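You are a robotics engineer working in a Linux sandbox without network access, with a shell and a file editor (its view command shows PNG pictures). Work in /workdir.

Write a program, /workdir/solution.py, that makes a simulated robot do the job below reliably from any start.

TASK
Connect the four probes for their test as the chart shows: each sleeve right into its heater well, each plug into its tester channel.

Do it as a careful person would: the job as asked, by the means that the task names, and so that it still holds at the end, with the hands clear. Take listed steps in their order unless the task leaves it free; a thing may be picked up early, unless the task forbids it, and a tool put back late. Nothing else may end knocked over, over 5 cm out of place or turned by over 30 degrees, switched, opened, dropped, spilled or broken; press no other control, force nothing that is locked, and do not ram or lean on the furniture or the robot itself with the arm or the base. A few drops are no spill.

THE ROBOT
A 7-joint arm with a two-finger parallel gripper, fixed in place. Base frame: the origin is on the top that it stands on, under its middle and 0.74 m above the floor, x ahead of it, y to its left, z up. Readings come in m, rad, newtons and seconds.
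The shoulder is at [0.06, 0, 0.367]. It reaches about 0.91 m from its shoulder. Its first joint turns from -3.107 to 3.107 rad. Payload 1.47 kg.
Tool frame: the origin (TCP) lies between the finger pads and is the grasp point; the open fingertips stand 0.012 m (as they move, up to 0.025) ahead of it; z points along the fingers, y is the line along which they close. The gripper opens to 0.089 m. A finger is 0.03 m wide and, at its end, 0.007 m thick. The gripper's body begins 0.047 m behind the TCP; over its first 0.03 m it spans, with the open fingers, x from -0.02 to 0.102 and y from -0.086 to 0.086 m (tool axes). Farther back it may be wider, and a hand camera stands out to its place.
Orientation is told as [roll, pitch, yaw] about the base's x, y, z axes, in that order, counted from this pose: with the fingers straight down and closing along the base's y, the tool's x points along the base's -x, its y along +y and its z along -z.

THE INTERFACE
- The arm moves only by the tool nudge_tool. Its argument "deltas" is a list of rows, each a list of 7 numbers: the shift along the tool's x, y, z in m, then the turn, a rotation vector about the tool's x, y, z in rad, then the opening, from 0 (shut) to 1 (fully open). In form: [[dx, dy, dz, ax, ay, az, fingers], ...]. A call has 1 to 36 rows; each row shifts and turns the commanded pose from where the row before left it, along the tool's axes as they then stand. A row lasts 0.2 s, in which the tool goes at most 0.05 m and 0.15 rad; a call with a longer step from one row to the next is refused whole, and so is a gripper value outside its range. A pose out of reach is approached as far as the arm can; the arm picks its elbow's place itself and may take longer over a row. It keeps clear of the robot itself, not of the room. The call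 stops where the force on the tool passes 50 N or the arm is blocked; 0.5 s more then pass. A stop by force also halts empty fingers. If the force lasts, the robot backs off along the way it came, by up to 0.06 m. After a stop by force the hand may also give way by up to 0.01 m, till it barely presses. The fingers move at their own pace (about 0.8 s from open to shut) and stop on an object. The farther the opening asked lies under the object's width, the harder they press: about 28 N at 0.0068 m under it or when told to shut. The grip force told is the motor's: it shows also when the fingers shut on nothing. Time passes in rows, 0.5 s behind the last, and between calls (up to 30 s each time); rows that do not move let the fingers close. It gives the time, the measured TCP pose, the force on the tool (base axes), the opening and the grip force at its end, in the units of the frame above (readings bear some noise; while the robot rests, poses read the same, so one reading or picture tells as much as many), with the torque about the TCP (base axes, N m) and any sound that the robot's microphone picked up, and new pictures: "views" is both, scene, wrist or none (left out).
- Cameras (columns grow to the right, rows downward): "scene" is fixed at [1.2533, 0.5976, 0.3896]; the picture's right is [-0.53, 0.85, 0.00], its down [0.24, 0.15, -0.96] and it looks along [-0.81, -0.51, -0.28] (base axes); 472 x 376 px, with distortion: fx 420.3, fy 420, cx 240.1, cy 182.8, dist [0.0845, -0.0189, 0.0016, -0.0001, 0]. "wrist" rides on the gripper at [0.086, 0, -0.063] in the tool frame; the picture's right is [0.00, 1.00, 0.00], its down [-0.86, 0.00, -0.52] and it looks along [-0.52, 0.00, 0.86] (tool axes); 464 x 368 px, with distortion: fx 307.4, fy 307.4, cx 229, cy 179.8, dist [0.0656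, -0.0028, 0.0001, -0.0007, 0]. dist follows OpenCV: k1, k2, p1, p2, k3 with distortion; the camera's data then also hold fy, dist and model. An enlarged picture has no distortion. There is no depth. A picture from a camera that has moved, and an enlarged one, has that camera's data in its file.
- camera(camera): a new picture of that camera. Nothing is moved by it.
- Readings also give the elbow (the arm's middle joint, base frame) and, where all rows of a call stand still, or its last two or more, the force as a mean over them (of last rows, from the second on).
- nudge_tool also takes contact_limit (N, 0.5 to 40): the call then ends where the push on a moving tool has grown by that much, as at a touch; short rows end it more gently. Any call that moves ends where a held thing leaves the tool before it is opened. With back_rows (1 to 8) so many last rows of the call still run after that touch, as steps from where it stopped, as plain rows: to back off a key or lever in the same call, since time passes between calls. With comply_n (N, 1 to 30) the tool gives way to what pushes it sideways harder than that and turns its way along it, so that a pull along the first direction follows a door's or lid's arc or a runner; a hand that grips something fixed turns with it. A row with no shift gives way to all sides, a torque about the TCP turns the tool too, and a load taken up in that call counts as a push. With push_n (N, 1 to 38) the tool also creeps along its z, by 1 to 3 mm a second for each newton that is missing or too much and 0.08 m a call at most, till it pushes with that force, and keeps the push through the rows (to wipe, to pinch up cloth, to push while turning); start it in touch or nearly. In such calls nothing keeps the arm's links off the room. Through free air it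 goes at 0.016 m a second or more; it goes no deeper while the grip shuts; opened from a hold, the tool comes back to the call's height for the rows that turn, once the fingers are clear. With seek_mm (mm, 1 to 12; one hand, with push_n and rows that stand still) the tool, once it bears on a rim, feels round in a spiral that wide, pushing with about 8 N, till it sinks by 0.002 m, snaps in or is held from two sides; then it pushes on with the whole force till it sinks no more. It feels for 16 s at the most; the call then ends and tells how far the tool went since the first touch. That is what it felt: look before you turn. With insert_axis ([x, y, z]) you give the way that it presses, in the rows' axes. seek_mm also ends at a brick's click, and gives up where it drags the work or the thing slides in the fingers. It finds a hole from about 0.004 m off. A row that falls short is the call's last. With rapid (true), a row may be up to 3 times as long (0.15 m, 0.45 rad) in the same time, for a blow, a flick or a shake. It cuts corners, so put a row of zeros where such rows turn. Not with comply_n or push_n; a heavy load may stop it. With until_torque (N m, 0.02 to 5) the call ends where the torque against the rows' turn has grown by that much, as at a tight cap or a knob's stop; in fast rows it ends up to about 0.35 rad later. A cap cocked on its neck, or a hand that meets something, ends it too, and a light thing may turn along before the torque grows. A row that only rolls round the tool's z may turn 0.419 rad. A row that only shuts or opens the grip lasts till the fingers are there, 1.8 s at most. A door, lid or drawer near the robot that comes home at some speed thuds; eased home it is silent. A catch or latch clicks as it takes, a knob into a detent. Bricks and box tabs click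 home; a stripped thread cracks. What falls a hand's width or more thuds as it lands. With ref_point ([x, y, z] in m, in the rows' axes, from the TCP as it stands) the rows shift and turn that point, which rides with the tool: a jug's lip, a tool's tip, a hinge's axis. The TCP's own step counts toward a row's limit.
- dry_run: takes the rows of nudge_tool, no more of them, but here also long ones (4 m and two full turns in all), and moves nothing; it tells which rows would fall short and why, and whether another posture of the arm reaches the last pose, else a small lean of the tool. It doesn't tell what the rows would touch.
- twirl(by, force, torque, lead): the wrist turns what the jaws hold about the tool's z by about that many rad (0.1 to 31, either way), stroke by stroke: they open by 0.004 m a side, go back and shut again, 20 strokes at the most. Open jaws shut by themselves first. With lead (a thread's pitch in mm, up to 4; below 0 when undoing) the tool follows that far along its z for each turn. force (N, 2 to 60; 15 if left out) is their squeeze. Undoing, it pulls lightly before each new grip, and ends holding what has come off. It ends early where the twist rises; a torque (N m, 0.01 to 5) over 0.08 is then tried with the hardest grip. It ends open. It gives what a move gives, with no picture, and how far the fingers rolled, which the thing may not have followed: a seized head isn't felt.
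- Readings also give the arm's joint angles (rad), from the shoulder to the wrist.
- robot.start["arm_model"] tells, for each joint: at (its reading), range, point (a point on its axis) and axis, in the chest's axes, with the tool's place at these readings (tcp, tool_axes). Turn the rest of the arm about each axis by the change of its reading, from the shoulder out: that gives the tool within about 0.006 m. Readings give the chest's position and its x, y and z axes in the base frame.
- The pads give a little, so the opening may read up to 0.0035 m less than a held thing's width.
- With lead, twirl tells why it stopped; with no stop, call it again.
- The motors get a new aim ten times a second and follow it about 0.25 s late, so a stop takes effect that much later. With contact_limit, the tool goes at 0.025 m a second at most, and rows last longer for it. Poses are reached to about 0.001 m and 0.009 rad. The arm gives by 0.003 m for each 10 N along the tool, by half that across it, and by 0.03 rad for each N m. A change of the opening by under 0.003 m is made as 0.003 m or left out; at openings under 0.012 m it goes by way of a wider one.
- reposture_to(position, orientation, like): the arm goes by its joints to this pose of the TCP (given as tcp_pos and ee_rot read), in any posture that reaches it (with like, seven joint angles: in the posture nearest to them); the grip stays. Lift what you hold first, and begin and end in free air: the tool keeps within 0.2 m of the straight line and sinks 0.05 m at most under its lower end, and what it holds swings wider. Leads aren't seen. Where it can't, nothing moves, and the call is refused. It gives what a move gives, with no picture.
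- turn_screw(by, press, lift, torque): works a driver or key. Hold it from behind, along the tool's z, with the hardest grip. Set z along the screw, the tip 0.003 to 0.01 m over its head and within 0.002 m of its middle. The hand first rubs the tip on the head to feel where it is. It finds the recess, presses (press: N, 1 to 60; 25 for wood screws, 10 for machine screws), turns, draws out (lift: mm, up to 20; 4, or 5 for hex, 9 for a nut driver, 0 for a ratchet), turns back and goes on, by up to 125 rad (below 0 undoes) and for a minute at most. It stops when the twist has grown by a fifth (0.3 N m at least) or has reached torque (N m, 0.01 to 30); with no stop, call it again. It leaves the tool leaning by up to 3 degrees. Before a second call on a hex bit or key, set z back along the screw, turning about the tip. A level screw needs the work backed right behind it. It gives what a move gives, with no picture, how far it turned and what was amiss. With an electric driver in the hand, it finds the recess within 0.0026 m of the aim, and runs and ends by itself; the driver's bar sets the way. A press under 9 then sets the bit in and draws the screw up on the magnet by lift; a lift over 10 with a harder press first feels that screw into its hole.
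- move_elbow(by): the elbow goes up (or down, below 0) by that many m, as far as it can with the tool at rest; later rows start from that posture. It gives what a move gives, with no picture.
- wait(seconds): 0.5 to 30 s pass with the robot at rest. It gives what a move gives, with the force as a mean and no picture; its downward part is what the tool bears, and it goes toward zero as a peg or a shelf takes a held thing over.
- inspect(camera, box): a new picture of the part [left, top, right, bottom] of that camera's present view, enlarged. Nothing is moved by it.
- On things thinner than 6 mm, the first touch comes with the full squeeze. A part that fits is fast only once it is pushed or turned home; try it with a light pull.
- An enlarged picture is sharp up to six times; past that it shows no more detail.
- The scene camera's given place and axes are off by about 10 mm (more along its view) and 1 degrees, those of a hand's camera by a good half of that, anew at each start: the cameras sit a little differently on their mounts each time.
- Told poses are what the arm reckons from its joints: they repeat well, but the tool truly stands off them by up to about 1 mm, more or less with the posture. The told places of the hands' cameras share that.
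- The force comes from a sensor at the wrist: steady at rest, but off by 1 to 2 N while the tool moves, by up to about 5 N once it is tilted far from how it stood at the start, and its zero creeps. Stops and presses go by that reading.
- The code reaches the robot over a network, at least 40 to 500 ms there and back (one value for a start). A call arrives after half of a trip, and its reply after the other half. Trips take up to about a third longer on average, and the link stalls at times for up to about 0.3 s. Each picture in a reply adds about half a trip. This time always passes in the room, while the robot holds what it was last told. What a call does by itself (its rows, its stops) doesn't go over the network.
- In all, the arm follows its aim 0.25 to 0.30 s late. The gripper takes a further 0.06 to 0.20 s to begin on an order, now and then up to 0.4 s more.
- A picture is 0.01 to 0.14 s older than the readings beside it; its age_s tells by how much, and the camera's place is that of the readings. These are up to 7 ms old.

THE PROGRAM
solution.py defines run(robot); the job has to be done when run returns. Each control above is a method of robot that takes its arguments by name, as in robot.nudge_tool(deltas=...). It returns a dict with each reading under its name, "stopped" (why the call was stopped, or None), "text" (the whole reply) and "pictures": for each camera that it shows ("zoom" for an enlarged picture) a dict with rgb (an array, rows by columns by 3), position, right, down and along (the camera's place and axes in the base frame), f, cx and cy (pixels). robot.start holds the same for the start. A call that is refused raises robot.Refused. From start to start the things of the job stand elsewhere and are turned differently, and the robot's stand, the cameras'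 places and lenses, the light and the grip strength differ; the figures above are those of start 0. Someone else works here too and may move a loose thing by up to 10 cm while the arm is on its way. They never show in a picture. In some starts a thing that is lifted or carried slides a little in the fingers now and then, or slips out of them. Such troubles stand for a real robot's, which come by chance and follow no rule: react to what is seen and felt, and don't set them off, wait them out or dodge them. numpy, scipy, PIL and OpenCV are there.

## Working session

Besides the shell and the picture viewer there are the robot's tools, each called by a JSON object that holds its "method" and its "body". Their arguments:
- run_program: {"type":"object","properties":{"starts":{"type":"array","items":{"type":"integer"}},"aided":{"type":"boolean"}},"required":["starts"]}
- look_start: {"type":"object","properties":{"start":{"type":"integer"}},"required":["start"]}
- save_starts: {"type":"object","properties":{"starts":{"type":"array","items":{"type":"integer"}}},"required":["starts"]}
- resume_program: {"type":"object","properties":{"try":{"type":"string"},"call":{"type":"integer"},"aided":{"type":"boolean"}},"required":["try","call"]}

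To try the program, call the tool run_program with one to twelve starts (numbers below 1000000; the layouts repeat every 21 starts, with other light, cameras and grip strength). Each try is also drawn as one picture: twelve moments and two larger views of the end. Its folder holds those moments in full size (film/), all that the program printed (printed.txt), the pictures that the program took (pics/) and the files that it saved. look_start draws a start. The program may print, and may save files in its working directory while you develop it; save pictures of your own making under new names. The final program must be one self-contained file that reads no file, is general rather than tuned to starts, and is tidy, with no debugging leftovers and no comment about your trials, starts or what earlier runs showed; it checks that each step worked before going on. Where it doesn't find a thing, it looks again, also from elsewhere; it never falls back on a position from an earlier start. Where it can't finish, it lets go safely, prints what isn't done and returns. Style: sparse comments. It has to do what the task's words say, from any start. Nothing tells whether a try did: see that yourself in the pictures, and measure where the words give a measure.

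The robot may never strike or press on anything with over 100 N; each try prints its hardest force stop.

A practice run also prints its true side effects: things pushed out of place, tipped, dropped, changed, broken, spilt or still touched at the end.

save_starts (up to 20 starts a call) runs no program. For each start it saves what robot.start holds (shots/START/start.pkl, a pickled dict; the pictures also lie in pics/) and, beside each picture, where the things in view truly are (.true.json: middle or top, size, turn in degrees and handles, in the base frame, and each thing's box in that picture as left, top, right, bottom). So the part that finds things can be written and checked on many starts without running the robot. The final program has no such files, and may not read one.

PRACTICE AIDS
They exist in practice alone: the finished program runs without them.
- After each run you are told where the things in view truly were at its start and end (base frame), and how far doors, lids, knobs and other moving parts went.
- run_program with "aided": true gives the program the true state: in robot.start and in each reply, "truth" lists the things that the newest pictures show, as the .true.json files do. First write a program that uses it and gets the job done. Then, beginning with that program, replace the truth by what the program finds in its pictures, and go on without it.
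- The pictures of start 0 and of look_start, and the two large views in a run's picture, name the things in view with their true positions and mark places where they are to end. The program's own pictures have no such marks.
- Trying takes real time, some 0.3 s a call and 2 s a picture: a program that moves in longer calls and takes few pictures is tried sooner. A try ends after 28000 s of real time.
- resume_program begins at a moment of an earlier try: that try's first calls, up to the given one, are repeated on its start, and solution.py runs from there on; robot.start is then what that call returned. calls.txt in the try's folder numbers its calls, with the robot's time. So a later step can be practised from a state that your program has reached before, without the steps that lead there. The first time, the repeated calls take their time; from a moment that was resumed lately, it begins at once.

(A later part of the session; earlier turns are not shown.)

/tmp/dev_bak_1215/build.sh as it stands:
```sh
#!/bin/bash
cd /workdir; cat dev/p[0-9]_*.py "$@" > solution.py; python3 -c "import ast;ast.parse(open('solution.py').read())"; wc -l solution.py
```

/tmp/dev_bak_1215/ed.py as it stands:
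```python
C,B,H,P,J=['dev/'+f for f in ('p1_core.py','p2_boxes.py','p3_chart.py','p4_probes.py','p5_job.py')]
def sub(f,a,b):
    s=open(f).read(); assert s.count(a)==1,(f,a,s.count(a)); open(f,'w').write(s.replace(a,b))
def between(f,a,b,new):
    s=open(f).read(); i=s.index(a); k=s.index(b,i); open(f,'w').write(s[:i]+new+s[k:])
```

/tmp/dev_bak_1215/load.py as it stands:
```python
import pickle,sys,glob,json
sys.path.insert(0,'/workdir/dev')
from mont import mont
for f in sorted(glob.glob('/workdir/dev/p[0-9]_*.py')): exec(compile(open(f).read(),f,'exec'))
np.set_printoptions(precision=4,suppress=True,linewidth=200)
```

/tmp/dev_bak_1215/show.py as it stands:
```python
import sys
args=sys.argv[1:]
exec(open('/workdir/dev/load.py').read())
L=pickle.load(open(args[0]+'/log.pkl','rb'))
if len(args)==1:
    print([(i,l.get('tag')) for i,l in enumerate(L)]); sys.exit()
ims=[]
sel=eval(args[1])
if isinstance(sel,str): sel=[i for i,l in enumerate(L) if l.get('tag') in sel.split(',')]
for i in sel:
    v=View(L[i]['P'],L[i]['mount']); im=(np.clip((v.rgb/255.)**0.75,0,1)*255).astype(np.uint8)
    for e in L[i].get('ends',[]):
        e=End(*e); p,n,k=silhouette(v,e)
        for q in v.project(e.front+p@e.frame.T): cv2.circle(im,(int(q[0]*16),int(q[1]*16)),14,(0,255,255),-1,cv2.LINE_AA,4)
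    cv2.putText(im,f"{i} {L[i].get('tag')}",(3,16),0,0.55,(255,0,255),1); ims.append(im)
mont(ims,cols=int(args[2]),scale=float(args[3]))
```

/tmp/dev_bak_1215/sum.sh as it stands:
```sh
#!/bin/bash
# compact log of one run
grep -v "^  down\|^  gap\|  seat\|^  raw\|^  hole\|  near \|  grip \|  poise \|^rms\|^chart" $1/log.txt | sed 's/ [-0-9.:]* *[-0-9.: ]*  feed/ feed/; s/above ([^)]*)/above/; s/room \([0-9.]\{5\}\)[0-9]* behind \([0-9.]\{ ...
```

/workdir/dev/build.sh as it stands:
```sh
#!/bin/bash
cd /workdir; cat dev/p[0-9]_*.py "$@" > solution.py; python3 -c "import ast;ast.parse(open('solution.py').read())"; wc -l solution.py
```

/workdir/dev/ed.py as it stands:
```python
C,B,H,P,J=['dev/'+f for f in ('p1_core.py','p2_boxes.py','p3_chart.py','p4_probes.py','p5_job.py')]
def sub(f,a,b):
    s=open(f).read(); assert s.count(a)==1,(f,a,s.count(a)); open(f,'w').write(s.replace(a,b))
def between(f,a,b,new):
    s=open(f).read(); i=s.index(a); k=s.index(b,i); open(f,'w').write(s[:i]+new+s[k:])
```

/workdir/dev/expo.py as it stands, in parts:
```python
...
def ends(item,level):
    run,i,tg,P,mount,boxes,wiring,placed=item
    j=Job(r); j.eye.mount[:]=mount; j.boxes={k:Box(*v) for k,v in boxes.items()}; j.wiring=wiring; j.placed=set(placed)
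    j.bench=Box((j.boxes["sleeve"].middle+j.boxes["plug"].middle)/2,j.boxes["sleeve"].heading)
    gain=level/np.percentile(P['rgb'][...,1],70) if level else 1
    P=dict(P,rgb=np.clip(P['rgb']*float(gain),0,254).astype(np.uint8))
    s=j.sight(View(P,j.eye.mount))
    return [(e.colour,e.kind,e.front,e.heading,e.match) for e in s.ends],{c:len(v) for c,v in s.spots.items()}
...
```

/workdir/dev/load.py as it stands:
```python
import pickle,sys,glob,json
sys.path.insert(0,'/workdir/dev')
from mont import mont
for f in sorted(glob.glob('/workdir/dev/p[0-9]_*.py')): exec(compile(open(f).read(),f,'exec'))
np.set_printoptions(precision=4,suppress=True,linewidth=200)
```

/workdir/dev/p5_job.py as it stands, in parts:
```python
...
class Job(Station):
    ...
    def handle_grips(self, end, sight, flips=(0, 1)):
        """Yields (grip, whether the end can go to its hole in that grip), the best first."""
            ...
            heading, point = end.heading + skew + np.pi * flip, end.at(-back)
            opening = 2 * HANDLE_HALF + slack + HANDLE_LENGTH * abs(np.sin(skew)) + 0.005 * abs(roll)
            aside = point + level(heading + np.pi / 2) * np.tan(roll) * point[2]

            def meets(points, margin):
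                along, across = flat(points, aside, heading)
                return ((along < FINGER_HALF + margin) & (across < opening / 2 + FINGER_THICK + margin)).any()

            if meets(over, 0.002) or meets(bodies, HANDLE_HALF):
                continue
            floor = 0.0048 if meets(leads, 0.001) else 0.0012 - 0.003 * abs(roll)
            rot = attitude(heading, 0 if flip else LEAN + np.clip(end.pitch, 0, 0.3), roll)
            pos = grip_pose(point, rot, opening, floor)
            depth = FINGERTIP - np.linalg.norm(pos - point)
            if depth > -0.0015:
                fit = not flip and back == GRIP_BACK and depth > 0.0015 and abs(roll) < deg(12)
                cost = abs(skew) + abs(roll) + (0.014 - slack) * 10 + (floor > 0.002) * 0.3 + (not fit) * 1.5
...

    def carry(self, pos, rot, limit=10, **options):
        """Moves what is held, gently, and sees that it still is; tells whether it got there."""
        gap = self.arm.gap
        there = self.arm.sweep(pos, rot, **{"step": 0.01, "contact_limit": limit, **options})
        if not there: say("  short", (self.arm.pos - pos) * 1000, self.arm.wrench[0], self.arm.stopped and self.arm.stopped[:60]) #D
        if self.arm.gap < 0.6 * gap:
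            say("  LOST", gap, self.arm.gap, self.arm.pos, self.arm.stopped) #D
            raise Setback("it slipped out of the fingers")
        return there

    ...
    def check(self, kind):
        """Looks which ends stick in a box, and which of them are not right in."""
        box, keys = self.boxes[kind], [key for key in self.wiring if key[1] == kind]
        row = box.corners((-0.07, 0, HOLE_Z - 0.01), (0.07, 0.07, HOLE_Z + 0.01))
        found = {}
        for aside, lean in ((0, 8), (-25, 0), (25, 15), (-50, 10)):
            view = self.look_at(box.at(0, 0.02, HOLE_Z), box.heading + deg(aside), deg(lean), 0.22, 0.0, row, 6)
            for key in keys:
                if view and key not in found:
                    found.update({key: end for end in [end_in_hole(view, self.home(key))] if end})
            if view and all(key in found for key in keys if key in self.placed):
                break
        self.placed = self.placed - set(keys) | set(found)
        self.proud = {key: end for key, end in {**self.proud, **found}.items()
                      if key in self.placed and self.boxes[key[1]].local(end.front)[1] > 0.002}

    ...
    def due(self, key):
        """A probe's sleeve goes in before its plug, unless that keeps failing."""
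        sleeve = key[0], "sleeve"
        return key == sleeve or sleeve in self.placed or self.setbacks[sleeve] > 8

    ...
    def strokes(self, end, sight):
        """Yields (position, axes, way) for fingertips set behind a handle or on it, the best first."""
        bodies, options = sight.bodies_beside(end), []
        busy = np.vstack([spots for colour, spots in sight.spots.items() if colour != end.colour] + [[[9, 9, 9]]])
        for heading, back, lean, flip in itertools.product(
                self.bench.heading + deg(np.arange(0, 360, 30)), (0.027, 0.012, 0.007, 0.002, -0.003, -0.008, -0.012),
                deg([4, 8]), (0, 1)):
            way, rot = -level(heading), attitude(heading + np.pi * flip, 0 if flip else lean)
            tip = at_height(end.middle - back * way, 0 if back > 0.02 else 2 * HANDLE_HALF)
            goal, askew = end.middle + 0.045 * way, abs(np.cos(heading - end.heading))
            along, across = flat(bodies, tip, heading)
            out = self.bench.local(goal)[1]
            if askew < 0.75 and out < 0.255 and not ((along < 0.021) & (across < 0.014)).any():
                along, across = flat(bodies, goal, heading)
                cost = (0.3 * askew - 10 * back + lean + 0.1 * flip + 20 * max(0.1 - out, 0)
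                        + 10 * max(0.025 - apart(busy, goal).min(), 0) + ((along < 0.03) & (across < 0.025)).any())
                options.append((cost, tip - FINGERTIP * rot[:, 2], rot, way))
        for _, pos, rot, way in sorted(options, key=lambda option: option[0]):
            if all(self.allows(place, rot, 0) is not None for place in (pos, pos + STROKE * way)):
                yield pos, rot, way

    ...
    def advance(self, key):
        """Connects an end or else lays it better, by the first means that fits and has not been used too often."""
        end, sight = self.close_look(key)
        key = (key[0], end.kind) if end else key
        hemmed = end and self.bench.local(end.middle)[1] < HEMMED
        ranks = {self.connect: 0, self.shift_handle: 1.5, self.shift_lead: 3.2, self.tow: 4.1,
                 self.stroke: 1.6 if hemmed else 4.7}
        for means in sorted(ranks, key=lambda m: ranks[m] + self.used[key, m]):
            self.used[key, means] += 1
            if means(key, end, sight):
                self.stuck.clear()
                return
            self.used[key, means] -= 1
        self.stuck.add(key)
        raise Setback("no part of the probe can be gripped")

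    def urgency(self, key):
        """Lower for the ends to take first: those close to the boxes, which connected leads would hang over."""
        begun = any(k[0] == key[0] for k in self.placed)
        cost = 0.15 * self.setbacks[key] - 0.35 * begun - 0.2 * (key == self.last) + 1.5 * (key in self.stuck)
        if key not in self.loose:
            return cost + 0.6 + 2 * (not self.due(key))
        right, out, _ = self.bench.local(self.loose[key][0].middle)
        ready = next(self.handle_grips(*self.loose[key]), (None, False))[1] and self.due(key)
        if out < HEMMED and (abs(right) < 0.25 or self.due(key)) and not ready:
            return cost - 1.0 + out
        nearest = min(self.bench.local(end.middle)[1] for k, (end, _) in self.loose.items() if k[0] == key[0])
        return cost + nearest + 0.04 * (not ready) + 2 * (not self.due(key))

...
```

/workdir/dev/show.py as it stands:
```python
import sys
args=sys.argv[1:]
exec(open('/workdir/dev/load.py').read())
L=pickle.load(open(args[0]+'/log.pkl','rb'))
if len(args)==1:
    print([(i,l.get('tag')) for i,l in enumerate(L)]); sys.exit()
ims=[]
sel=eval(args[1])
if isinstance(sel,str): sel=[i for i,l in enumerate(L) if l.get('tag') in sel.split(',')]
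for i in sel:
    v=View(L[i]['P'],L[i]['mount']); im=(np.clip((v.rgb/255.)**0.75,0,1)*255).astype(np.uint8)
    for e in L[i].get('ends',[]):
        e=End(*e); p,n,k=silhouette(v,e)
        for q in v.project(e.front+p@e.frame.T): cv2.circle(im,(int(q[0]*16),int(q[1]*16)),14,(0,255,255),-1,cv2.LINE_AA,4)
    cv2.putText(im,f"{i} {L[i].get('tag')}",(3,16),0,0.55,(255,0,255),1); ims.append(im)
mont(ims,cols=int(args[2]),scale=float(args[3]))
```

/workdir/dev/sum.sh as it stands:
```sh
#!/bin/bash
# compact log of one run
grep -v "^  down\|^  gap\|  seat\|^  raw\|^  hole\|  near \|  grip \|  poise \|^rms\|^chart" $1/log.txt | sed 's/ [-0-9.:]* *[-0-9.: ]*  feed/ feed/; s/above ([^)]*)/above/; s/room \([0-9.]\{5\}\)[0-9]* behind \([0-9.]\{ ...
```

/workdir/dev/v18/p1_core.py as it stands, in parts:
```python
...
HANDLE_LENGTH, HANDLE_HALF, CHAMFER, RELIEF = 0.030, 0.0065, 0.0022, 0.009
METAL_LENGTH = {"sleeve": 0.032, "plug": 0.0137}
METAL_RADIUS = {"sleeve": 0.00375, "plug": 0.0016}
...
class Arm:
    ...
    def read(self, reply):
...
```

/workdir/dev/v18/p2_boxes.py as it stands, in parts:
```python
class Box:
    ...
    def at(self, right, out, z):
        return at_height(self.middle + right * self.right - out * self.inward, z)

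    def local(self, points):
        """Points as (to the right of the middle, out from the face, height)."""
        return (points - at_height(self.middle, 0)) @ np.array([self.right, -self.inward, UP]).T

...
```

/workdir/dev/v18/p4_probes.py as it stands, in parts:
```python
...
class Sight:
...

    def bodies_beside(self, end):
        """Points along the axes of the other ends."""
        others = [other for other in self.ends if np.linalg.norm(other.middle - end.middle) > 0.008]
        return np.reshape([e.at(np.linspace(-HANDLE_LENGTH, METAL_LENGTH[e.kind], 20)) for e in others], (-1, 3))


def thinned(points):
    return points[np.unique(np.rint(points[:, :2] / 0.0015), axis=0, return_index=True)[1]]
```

```bash
cd /workdir; grep -h "feed" runs/032_start22[2-4]/log.txt | cut -c1-200; dev/sum.sh runs/032_start230 200 | sed -n '14,42p'
```

```text
 -2.5:0 -0.3:0 1.0:2 3.9:-0 6.0:1 9.6:0 11.4:3 12.4:5 17.8:3 18.4:6 18.8:8 19.6:10 20.4:13 28.0:7 31.5:7 31.6:11 31.6:12  feed [ 0.473 -0.004] snap 
 -1.8:0 0.6:0 1.4:2 2.8:3 3.6:5 6.7:4 7.8:8 8.7:11 9.4:14 13.4:11 13.4:16  feed [0.463 0.621] snap 
 -2.2:0 -0.7:-0 1.2:2 3.7:0 6.1:0 9.8:1 11.3:3 12.1:5 18.0:3 18.2:5 18.8:8 19.5:11 20.0:13 28.5:7 31.5:8 31.5:10 31.5:13  feed [0.603 0.522] snap 
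 -1.5:0 0.7:0 1.5:1 2.8:3 3.8:5 6.8:3 7.8:7 8.7:11 13.3:7 13.5:13  feed [ 0.323 -0.061] snap 
 -1.7:0 -0.6:0 2.2:-0 3.9:-0 6.3:0 9.6:1 11.2:4 14.1:3 17.9:4 18.3:6 19.0:10 19.7:12 27.5:7 30.6:7 31.5:9 31.5:13  feed [0.661 0.5  ] snap 
 -1.8:0 -0.9:0 1.5:1 2.4:3 3.3:4 4.2:6 7.2:5 8.0:9 8.6:12 13.2:10 13.2:15  feed [0.229 0.201] snap 
 -2.0:0 0.5:-0 2.4:0 4.7:-1 7.8:0 10.9:2 12.6:5 18.6:3 18.7:5 19.7:8 20.2:10 20.7:13 29.3:7 32.0:7 32.1:10 32.1:14  feed [0.465 0.253] snap 
 -2.2:0 -0.1:-0 1.9:0 3.0:3 4.1:4 7.3:3 8.2:7 8.8:9 9.6:12 14.0:9 13.9:14  feed [ 0.278 -0.219] snap 
 -2.3:0 0.1:-0 2.4:0 3.6:0 5.6:0 9.4:1 11.1:4 16.6:2 17.7:4 18.3:7 18.8:9 19.7:12 20.2:13 27.1:10 31.5:9 31.6:11 31.6:15  feed [0.463 0.024] snap 
 -1.8:0 0.1:-0 1.6:0 3.2:3 4.1:4 7.9:5 8.7:8 9.6:13 14.1:9 14.2:16  feed [ 0.291 -0.192] snap 
 -2.3:0 -0.3:0 2.0:0 2.5:2 6.1:0 10.2:-0 12.0:3 13.5:5 18.9:3 19.6:6 20.1:8 20.5:10 21.2:12 29.8:7 32.6:8 32.6:10 32.7:13  feed [0.493 0.239] snap 
 -2.7:0 0.1:-0 1.5:0 2.7:2 4.1:4 7.2:4 7.9:7 8.8:10 9.5:13 13.5:12 13.5:16  feed [0.388 0.002] snap 
 -1.6:0 0.3:-0 1.9:0 3.9:0 6.3:-1 10.0:0 12.0:3 12.8:5 18.3:3 18.9:5 19.5:8 20.2:11 21.2:14 29.5:7 32.1:8 32.2:11 32.2:14  feed [0.618 0.364] snap 
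 -1.5:0 -0.1:0 1.7:1 2.1:4 4.2:4 8.0:4 8.6:8 9.5:11 14.4:8 14.4:13  feed [ 0.648 -0.137] snap 
 -1.5:0 -0.1:0 1.3:1 1.8:3 5.8:-0 10.0:0 11.8:3 13.0:6 18.8:3 19.2:6 19.7:8 20.1:10 21.0:13 30.4:7 32.2:7 32.3:10 32.3:15  feed [0.442 0.561] snap 
 -2.0:0 0.1:-0 1.6:-0 3.4:2 4.8:5 7.9:4 8.9:8 9.9:12 14.5:8 14.5:17  feed [ 0.501 -0.547] snap 
 -2.5:0 -0.3:0 1.9:0 3.1:2 5.7:0 9.5:0 12.2:2 13.7:5 19.3:3 20.5:6 21.0:8 21.6:11 22.3:13 32.1:6 33.3:9 33.2:12 33.2:15  feed [ 0.14  -0.062] snap 
 -1.7:0 -0.1:-0 2.1:0 3.0:3 4.1:4 7.6:4 8.6:8 9.4:11 13.8:9 13.8:14  feed [-0.044 -0.261] snap 
 -2.4:0 0.1:0 1.6:-0 3.8:0 7.1:-0 10.1:0 12.7:2 14.1:5 19.3:3 19.6:7 19.6:10 19.7:13 21.3:14 22.3:16 33.7:7 33.7:10 33.7:13  feed [0.329 0.075] snap 
 -2.5:0 -0.2:0 1.1:0 3.2:2 4.4:4 7.8:3 8.3:6 9.0:9 9.9:12 14.2:12 14.3:16  feed [ 0.315 -0.453] snap 
 -2.1:0 0.6:-0 2.5:0 4.2:-1 8.0:0 11.3:1 13.0:4 18.6:2 19.6:5 20.1:8 20.6:9 21.1:12 21.6:14 32.7:7 32.9:9 32.8:13  feed [ 0.481 -0.203] snap 
 -1.8:0 0.5:-0 1.3:0 2.9:2 4.1:4 7.4:3 8.4:7 9.2:10 10.4:14 14.3:11 14.3:17  feed [ 0.65 -0.2 ] snap 
 -2.0:0 0.1:0 2.0:0 4.4:-0 7.9:0 11.4:1 12.8:3 13.6:5 19.2:3 19.8:6 20.6:8 21.1:10 21.5:12 29.3:7 32.7:7 33.0:10 33.0:13  feed [ 0.718 -0.34 ] snap 
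 -1.8:0 0.5:-0 2.0:1 3.6:2 4.1:3 7.8:3 8.6:6 9.4:10 10.1:13 14.5:10 14.4:14  feed [-0.013 -0.2  ] snap 
 feed [ 0.261 -0.126] snap 
 [32] [33] [34] [35]loose gp(204,55,-175) gs(648,99,-4) ys(755,144,-8) yp(314,228,169) bs(724,241,-1) bp(276,269,176)
== 293s green sleeve 0  call 172
 [36]  above sleeve [648.0 202.6] -4 0.57 None False
 [37] [38]  above plug [204.4 158.6] -176 0.72 (0.0281, 0.027, 0.02, 0.0, 0.0) True
  landing [0.235 0.249 0.   ] [-160.8 15.0] room 0.068 behind 0.02
  shift [0.256 0.256 0.028] -176.0 0.02 0.0 0.0281
 [39] [40]loose gs(669,93,1) ys(754,142,-12) yp(313,228,169) bs(724,239,-5) bp(276,268,176) gp(229,148,-170)
== 353s green sleeve 0  call 201
 [41]  above sleeve [677.5 197.8] 2 0.4 (0.0317, 0.027, 0.031, 0.0, 0.0) False
  landing [0.7  0.22 0.  ] [-13.1 -15.0] room 0.031 behind 0.031
  landing [0.7  0.22 0.  ] [-13.1 -15.0] room 0.031 behind 0.031
  shift [0.669 0.227 0.03 ] -178.0 0.031 0.0 0.0303
  SETBACK something is in the fingers' way
 [43] [44]loose gs(670,93,-1) ys(754,142,-12) yp(313,228,168) bs(724,239,-5) bp(275,268,176) gp(229,148,-171)
== 388s green sleeve 1  call 219
 [45]  above sleeve [679.6 197.5] -1 0.38 (0.0317, 0.027, 0.031, 0.0, 0.0) False
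  landing [0.715 0.205 0.   ] [-15.5 -15.0] room 0.032 behind 0.031
  landing [0.715 0.205 0.   ] [-15.5 -15.0] room 0.032 behind 0.031
  shift [0.682 0.214 0.032] -1.0 0.031 0.0 0.0317
  short [-7.9 -7.1 -7.9] [-2.6 -3.1 -1.9] stopped in row 4: the force on the tool changed by as much a
  SETBACK its lead is caught
 [47] [48]loose ys(754,142,-12) bs(724,239,-5) yp(313,228,169) gs(699,95,-16) bp(275,268,176) gp(256,149,174)
== 439s yellow sleeve 0  call 242
 [49]  above sleeve [754.9 247.4] -11 0.76 (0.0281, 0.027, 0.02, 0.0, 0.0) True
 feed [-0.089  0.049] snap 
 [54] [55]loose yp(266,229,-172) gp(256,149,173) gs(699,95,-17) bs(724,239,-5) bp(276,268,177)
== 524s yellow plug 0  call 288
 [56]  above plug [266.3 332.8] -172 0.76 (0.0281, 0.027, 0.02, 0.0, 0.0) True
```

```bash
cd /workdir; dev/sum.sh runs/032_start235 200 | sed -n '24,75p'
```

```text
== 314s green plug 0  call 170
 [32]  above plug [334.0 246.5] 178 0.75 (0.0281, 0.027, 0.02, 0.0, 0.0) True
 feed [ 0.253 -0.251] snap 
 [37] [38]loose ys(830,95,-6) yp(382,126,177) rp(292,126,-158) bp(206,136,-175) rs(733,164,6) bs(653,178,2)
== 384s red sleeve 0  call 211
 [39]  above sleeve [734.3 219.0] 7 0.71 (0.0281, 0.027, 0.02, 0.0, 0.0) True
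 feed [ 0.522 -0.383] snap 
 [44] [45]loose ys(829,96,-2) yp(382,127,175) rp(353,135,180) bp(206,136,-174) bs(653,178,2)
== 468s red plug 0  call 260
 [46]  above plug [353.2 190.6] -179 0.76 None False
  stroke [0.0 27.0 -6.5] [-0.0 -1.0 -0.0] touch [-0.3 0.4 2.1]
  stroked [-0.7 -59.4 2.3] [-0.5 0.5 1.5] None
 [47] [48]loose rp(364,71,-152) yp(394,78,-156) ys(831,94,-6) bp(211,134,159) bs(640,178,14)
== 502s red plug 0  call 277
 [49]  above plug [364.2 126.1] -152 0.69 None False
  SETBACK no part of the probe can be gripped
 [51] [52]loose yp(393,77,-155) rp(364,71,-152) ys(831,96,-2) bp(211,134,158) bs(640,178,14)
== 520s yellow sleeve 0  call 290
 [53]  above plug [394.5 132.6] -155 0.6 None False
  SETBACK no part of the probe can be gripped
 [55] [56]loose yp(395,77,-154) rp(364,70,-151) ys(831,94,-6) bs(640,178,16) bp(212,133,158)
== 545s blue sleeve 0  call 304
 [57]  above sleeve [641.4 232.0] 13 0.71 (0.0281, 0.027, 0.02, 0.0, 0.0) True
 feed [ 0.321 -0.07 ] snap 
 [62] [63]loose rp(364,71,-153) yp(394,78,-155) ys(831,95,-6) bp(339,154,-173)
== 626s blue plug 0  call 352
 [64]  above plug [338.9 209.6] -173 0.75 (0.0281, 0.027, 0.02, 0.0, 0.0) True
 feed [ 0.085 -0.099] snap 
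 [69] [70]loose yp(394,78,-155) rp(364,71,-153) ys(831,94,-6)
== 703s red plug 1  call 395
 [71]  above plug [363.9 126.0] -152 0.69 None False
  SETBACK no part of the probe can be gripped
 [73] [74]loose yp(394,78,-154) ys(831,96,-2) rp(364,71,-153)
== 723s yellow sleeve 1  call 408
 [75]  lead [0.755 0.157 0.007] -14.0 0.076
  landing [0.704 0.245 0.   ] [-13.9 0.0] room 0.034 behind 0.075
  shift [0.631 0.263 0.024] 166.0 0.07572592606346186 0.0 0.0245
 [76] [77]loose yp(364,61,163) ys(707,201,-13) rp(362,83,-155)
== 774s yellow plug 0  call 428
 [78]  above plug [363.9 116.2] 164 0.69 None False
  stroke [-4.0 6.9 6.5] [-0.499  0.867 -0.   ] touch [-0.0 -0.4 2.0]
 -0,2:0 -1,1:0 -1,-0:0 -1,-0:0 -0,-1:1 -0,-1:3 1,-1:2 3,-1:3 5,-1:4 7,-1:3 9,-1:4 12,-1:3 13,-2:2 16,-2:2 18,-2:3 20,-2:2 21,-2:3 23,-2:4 25,-2:3 27,-2:4 29,-2:4 32,-2:4 33,-2:4 35,-2:3 38,-4:0 38,-5:
 [79] [80]loose yp(359,63,164) ys(708,203,-13) rp(350,119,-175)
== 837s yellow plug 0  call 471
 [81]  above plug [359.2 117.8] 165 0.69 (0.0294, 0.028, 0.003, 0.0, -0.17) False
  landing [0.374 0.215 0.   ] [180.4 15.0] room 0.030 behind 0.003
  landing [0.374 0.215 0.   ] [180.4 15.0] room 0.030 behind 0.003
  shift [0.377 0.22  0.029] -15.0 0.003 -0.17 0.0294
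 [82] [83]loose yp(369,161,163) ys(747,217,-6) rp(350,120,-176)
== 882s red plug 2  call 491
 [84]  above plug [351.1 174.7] -175 0.75 (0.0281, 0.027, 0.02, 0.0, 0.0) True
 feed [ 0.089 -0.298] snap 
```

```bash
cd /workdir; python3 dev/show.py runs/032_start235 "[44,46,47,49,53,71,76,78,81]" 3 1.0
```

```text
(no output)
```

View /tmp/m.png

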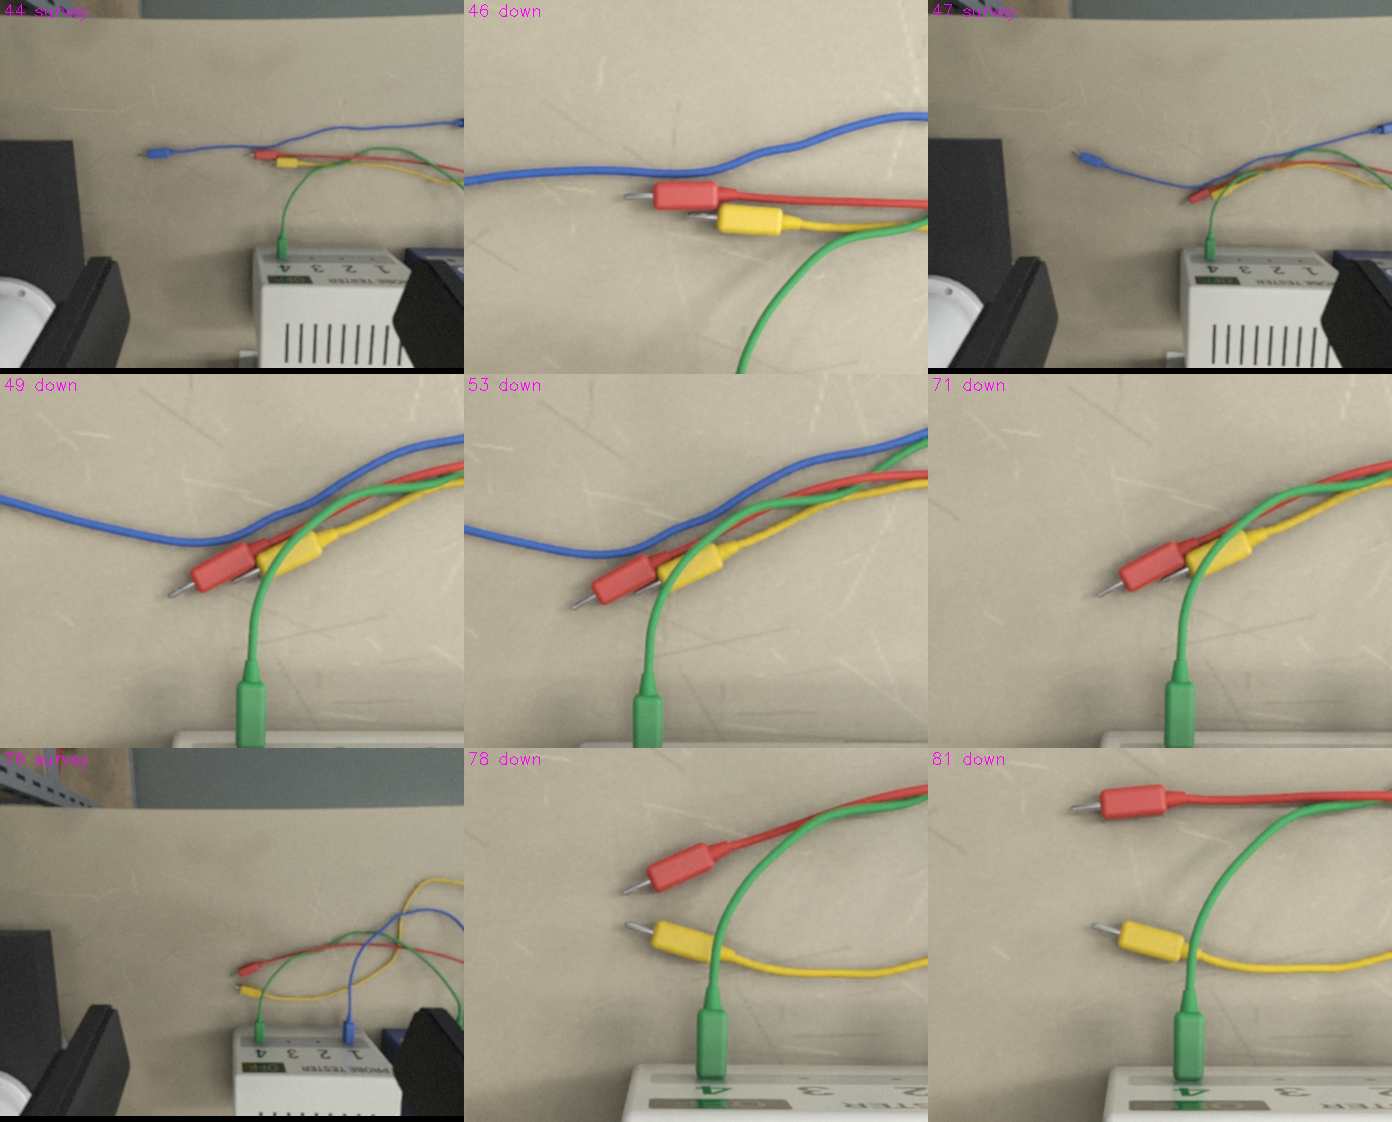

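```bash
cd /workdir; python3 - <<'EOF'
exec(open('dev/ed.py').read())
between(P,'    def bodies_beside(self, end):','def thinned(points):','''    def bodies_beside(self, end):
        """Points that fill the handles and the metal of the other ends."""
        others = [other for other in self.ends if np.linalg.norm(other.middle - end.middle) > 0.008]
        return np.reshape([e.at(x) + side * e.frame[:, 1] * (HANDLE_HALF if x < 0.002 else METAL_RADIUS[e.kind])
                           for e in others for x in np.linspace(-HANDLE_LENGTH, METAL_LENGTH[e.kind], 20)
                           for side in (-1, 0, 1)], (-1, 3))


''')
sub(J,'if meets(over, 0.002) or meets(bodies, HANDLE_HALF):','if meets(over, 0.002) or meets(bodies, 0.0015):')
sub(J,'not ((along < 0.021) & (across < 0.014)).any():','not ((along < 0.016) & (across < 0.008)).any():')
sub(J,'((along < 0.03) & (across < 0.025)).any())','((along < 0.024) & (across < 0.019)).any())')
sub(J,'local(end.front)[1] > 0.002}','local(end.front)[1] > 0.0012}')
sub(J,'def carry(self, pos, rot, limit=10, **options):','def carry(self, pos, rot, limit=6, **options):')
sub(J,'''            self.used[key, means] += 1
            if means(key, end, sight):
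                self.stuck.clear()
                return
            self.used[key, means] -= 1
''','''            before = self.used[key, means]
            self.used[key, means] += 1 if means == self.connect else 2
            if means(key, end, sight):
                self.used[key, means] = before + 1
                self.stuck.clear()
                return
            self.used[key, means] = before
''')
sub(J,'''        cost = 0.15 * self.setbacks[key] - 0.35 * begun - 0.2 * (key == self.last) + 1.5 * (key in self.stuck)
        if key not in self.loose:
            return cost + 0.6 + 2 * (not self.due(key))
        right, out, _ = self.bench.local(self.loose[key][0].middle)
        ready = next(self.handle_grips(*self.loose[key]), (None, False))[1] and self.due(key)
''','''        ready = key in self.loose and next(self.handle_grips(*self.loose[key]), (None, False))[1] and self.due(key)
        cost = ((0.04 if ready else 0.15) * self.setbacks[key] - 0.35 * begun - 0.2 * (key == self.last)
                + 1.5 * (key in self.stuck))
        if key not in self.loose:
            return cost + 0.6 + 2 * (not self.due(key))
        right, out, _ = self.bench.local(self.loose[key][0].middle)
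''')
EOF
dev/build.sh dev/dbg2.py
```

```text
1519 solution.py
```

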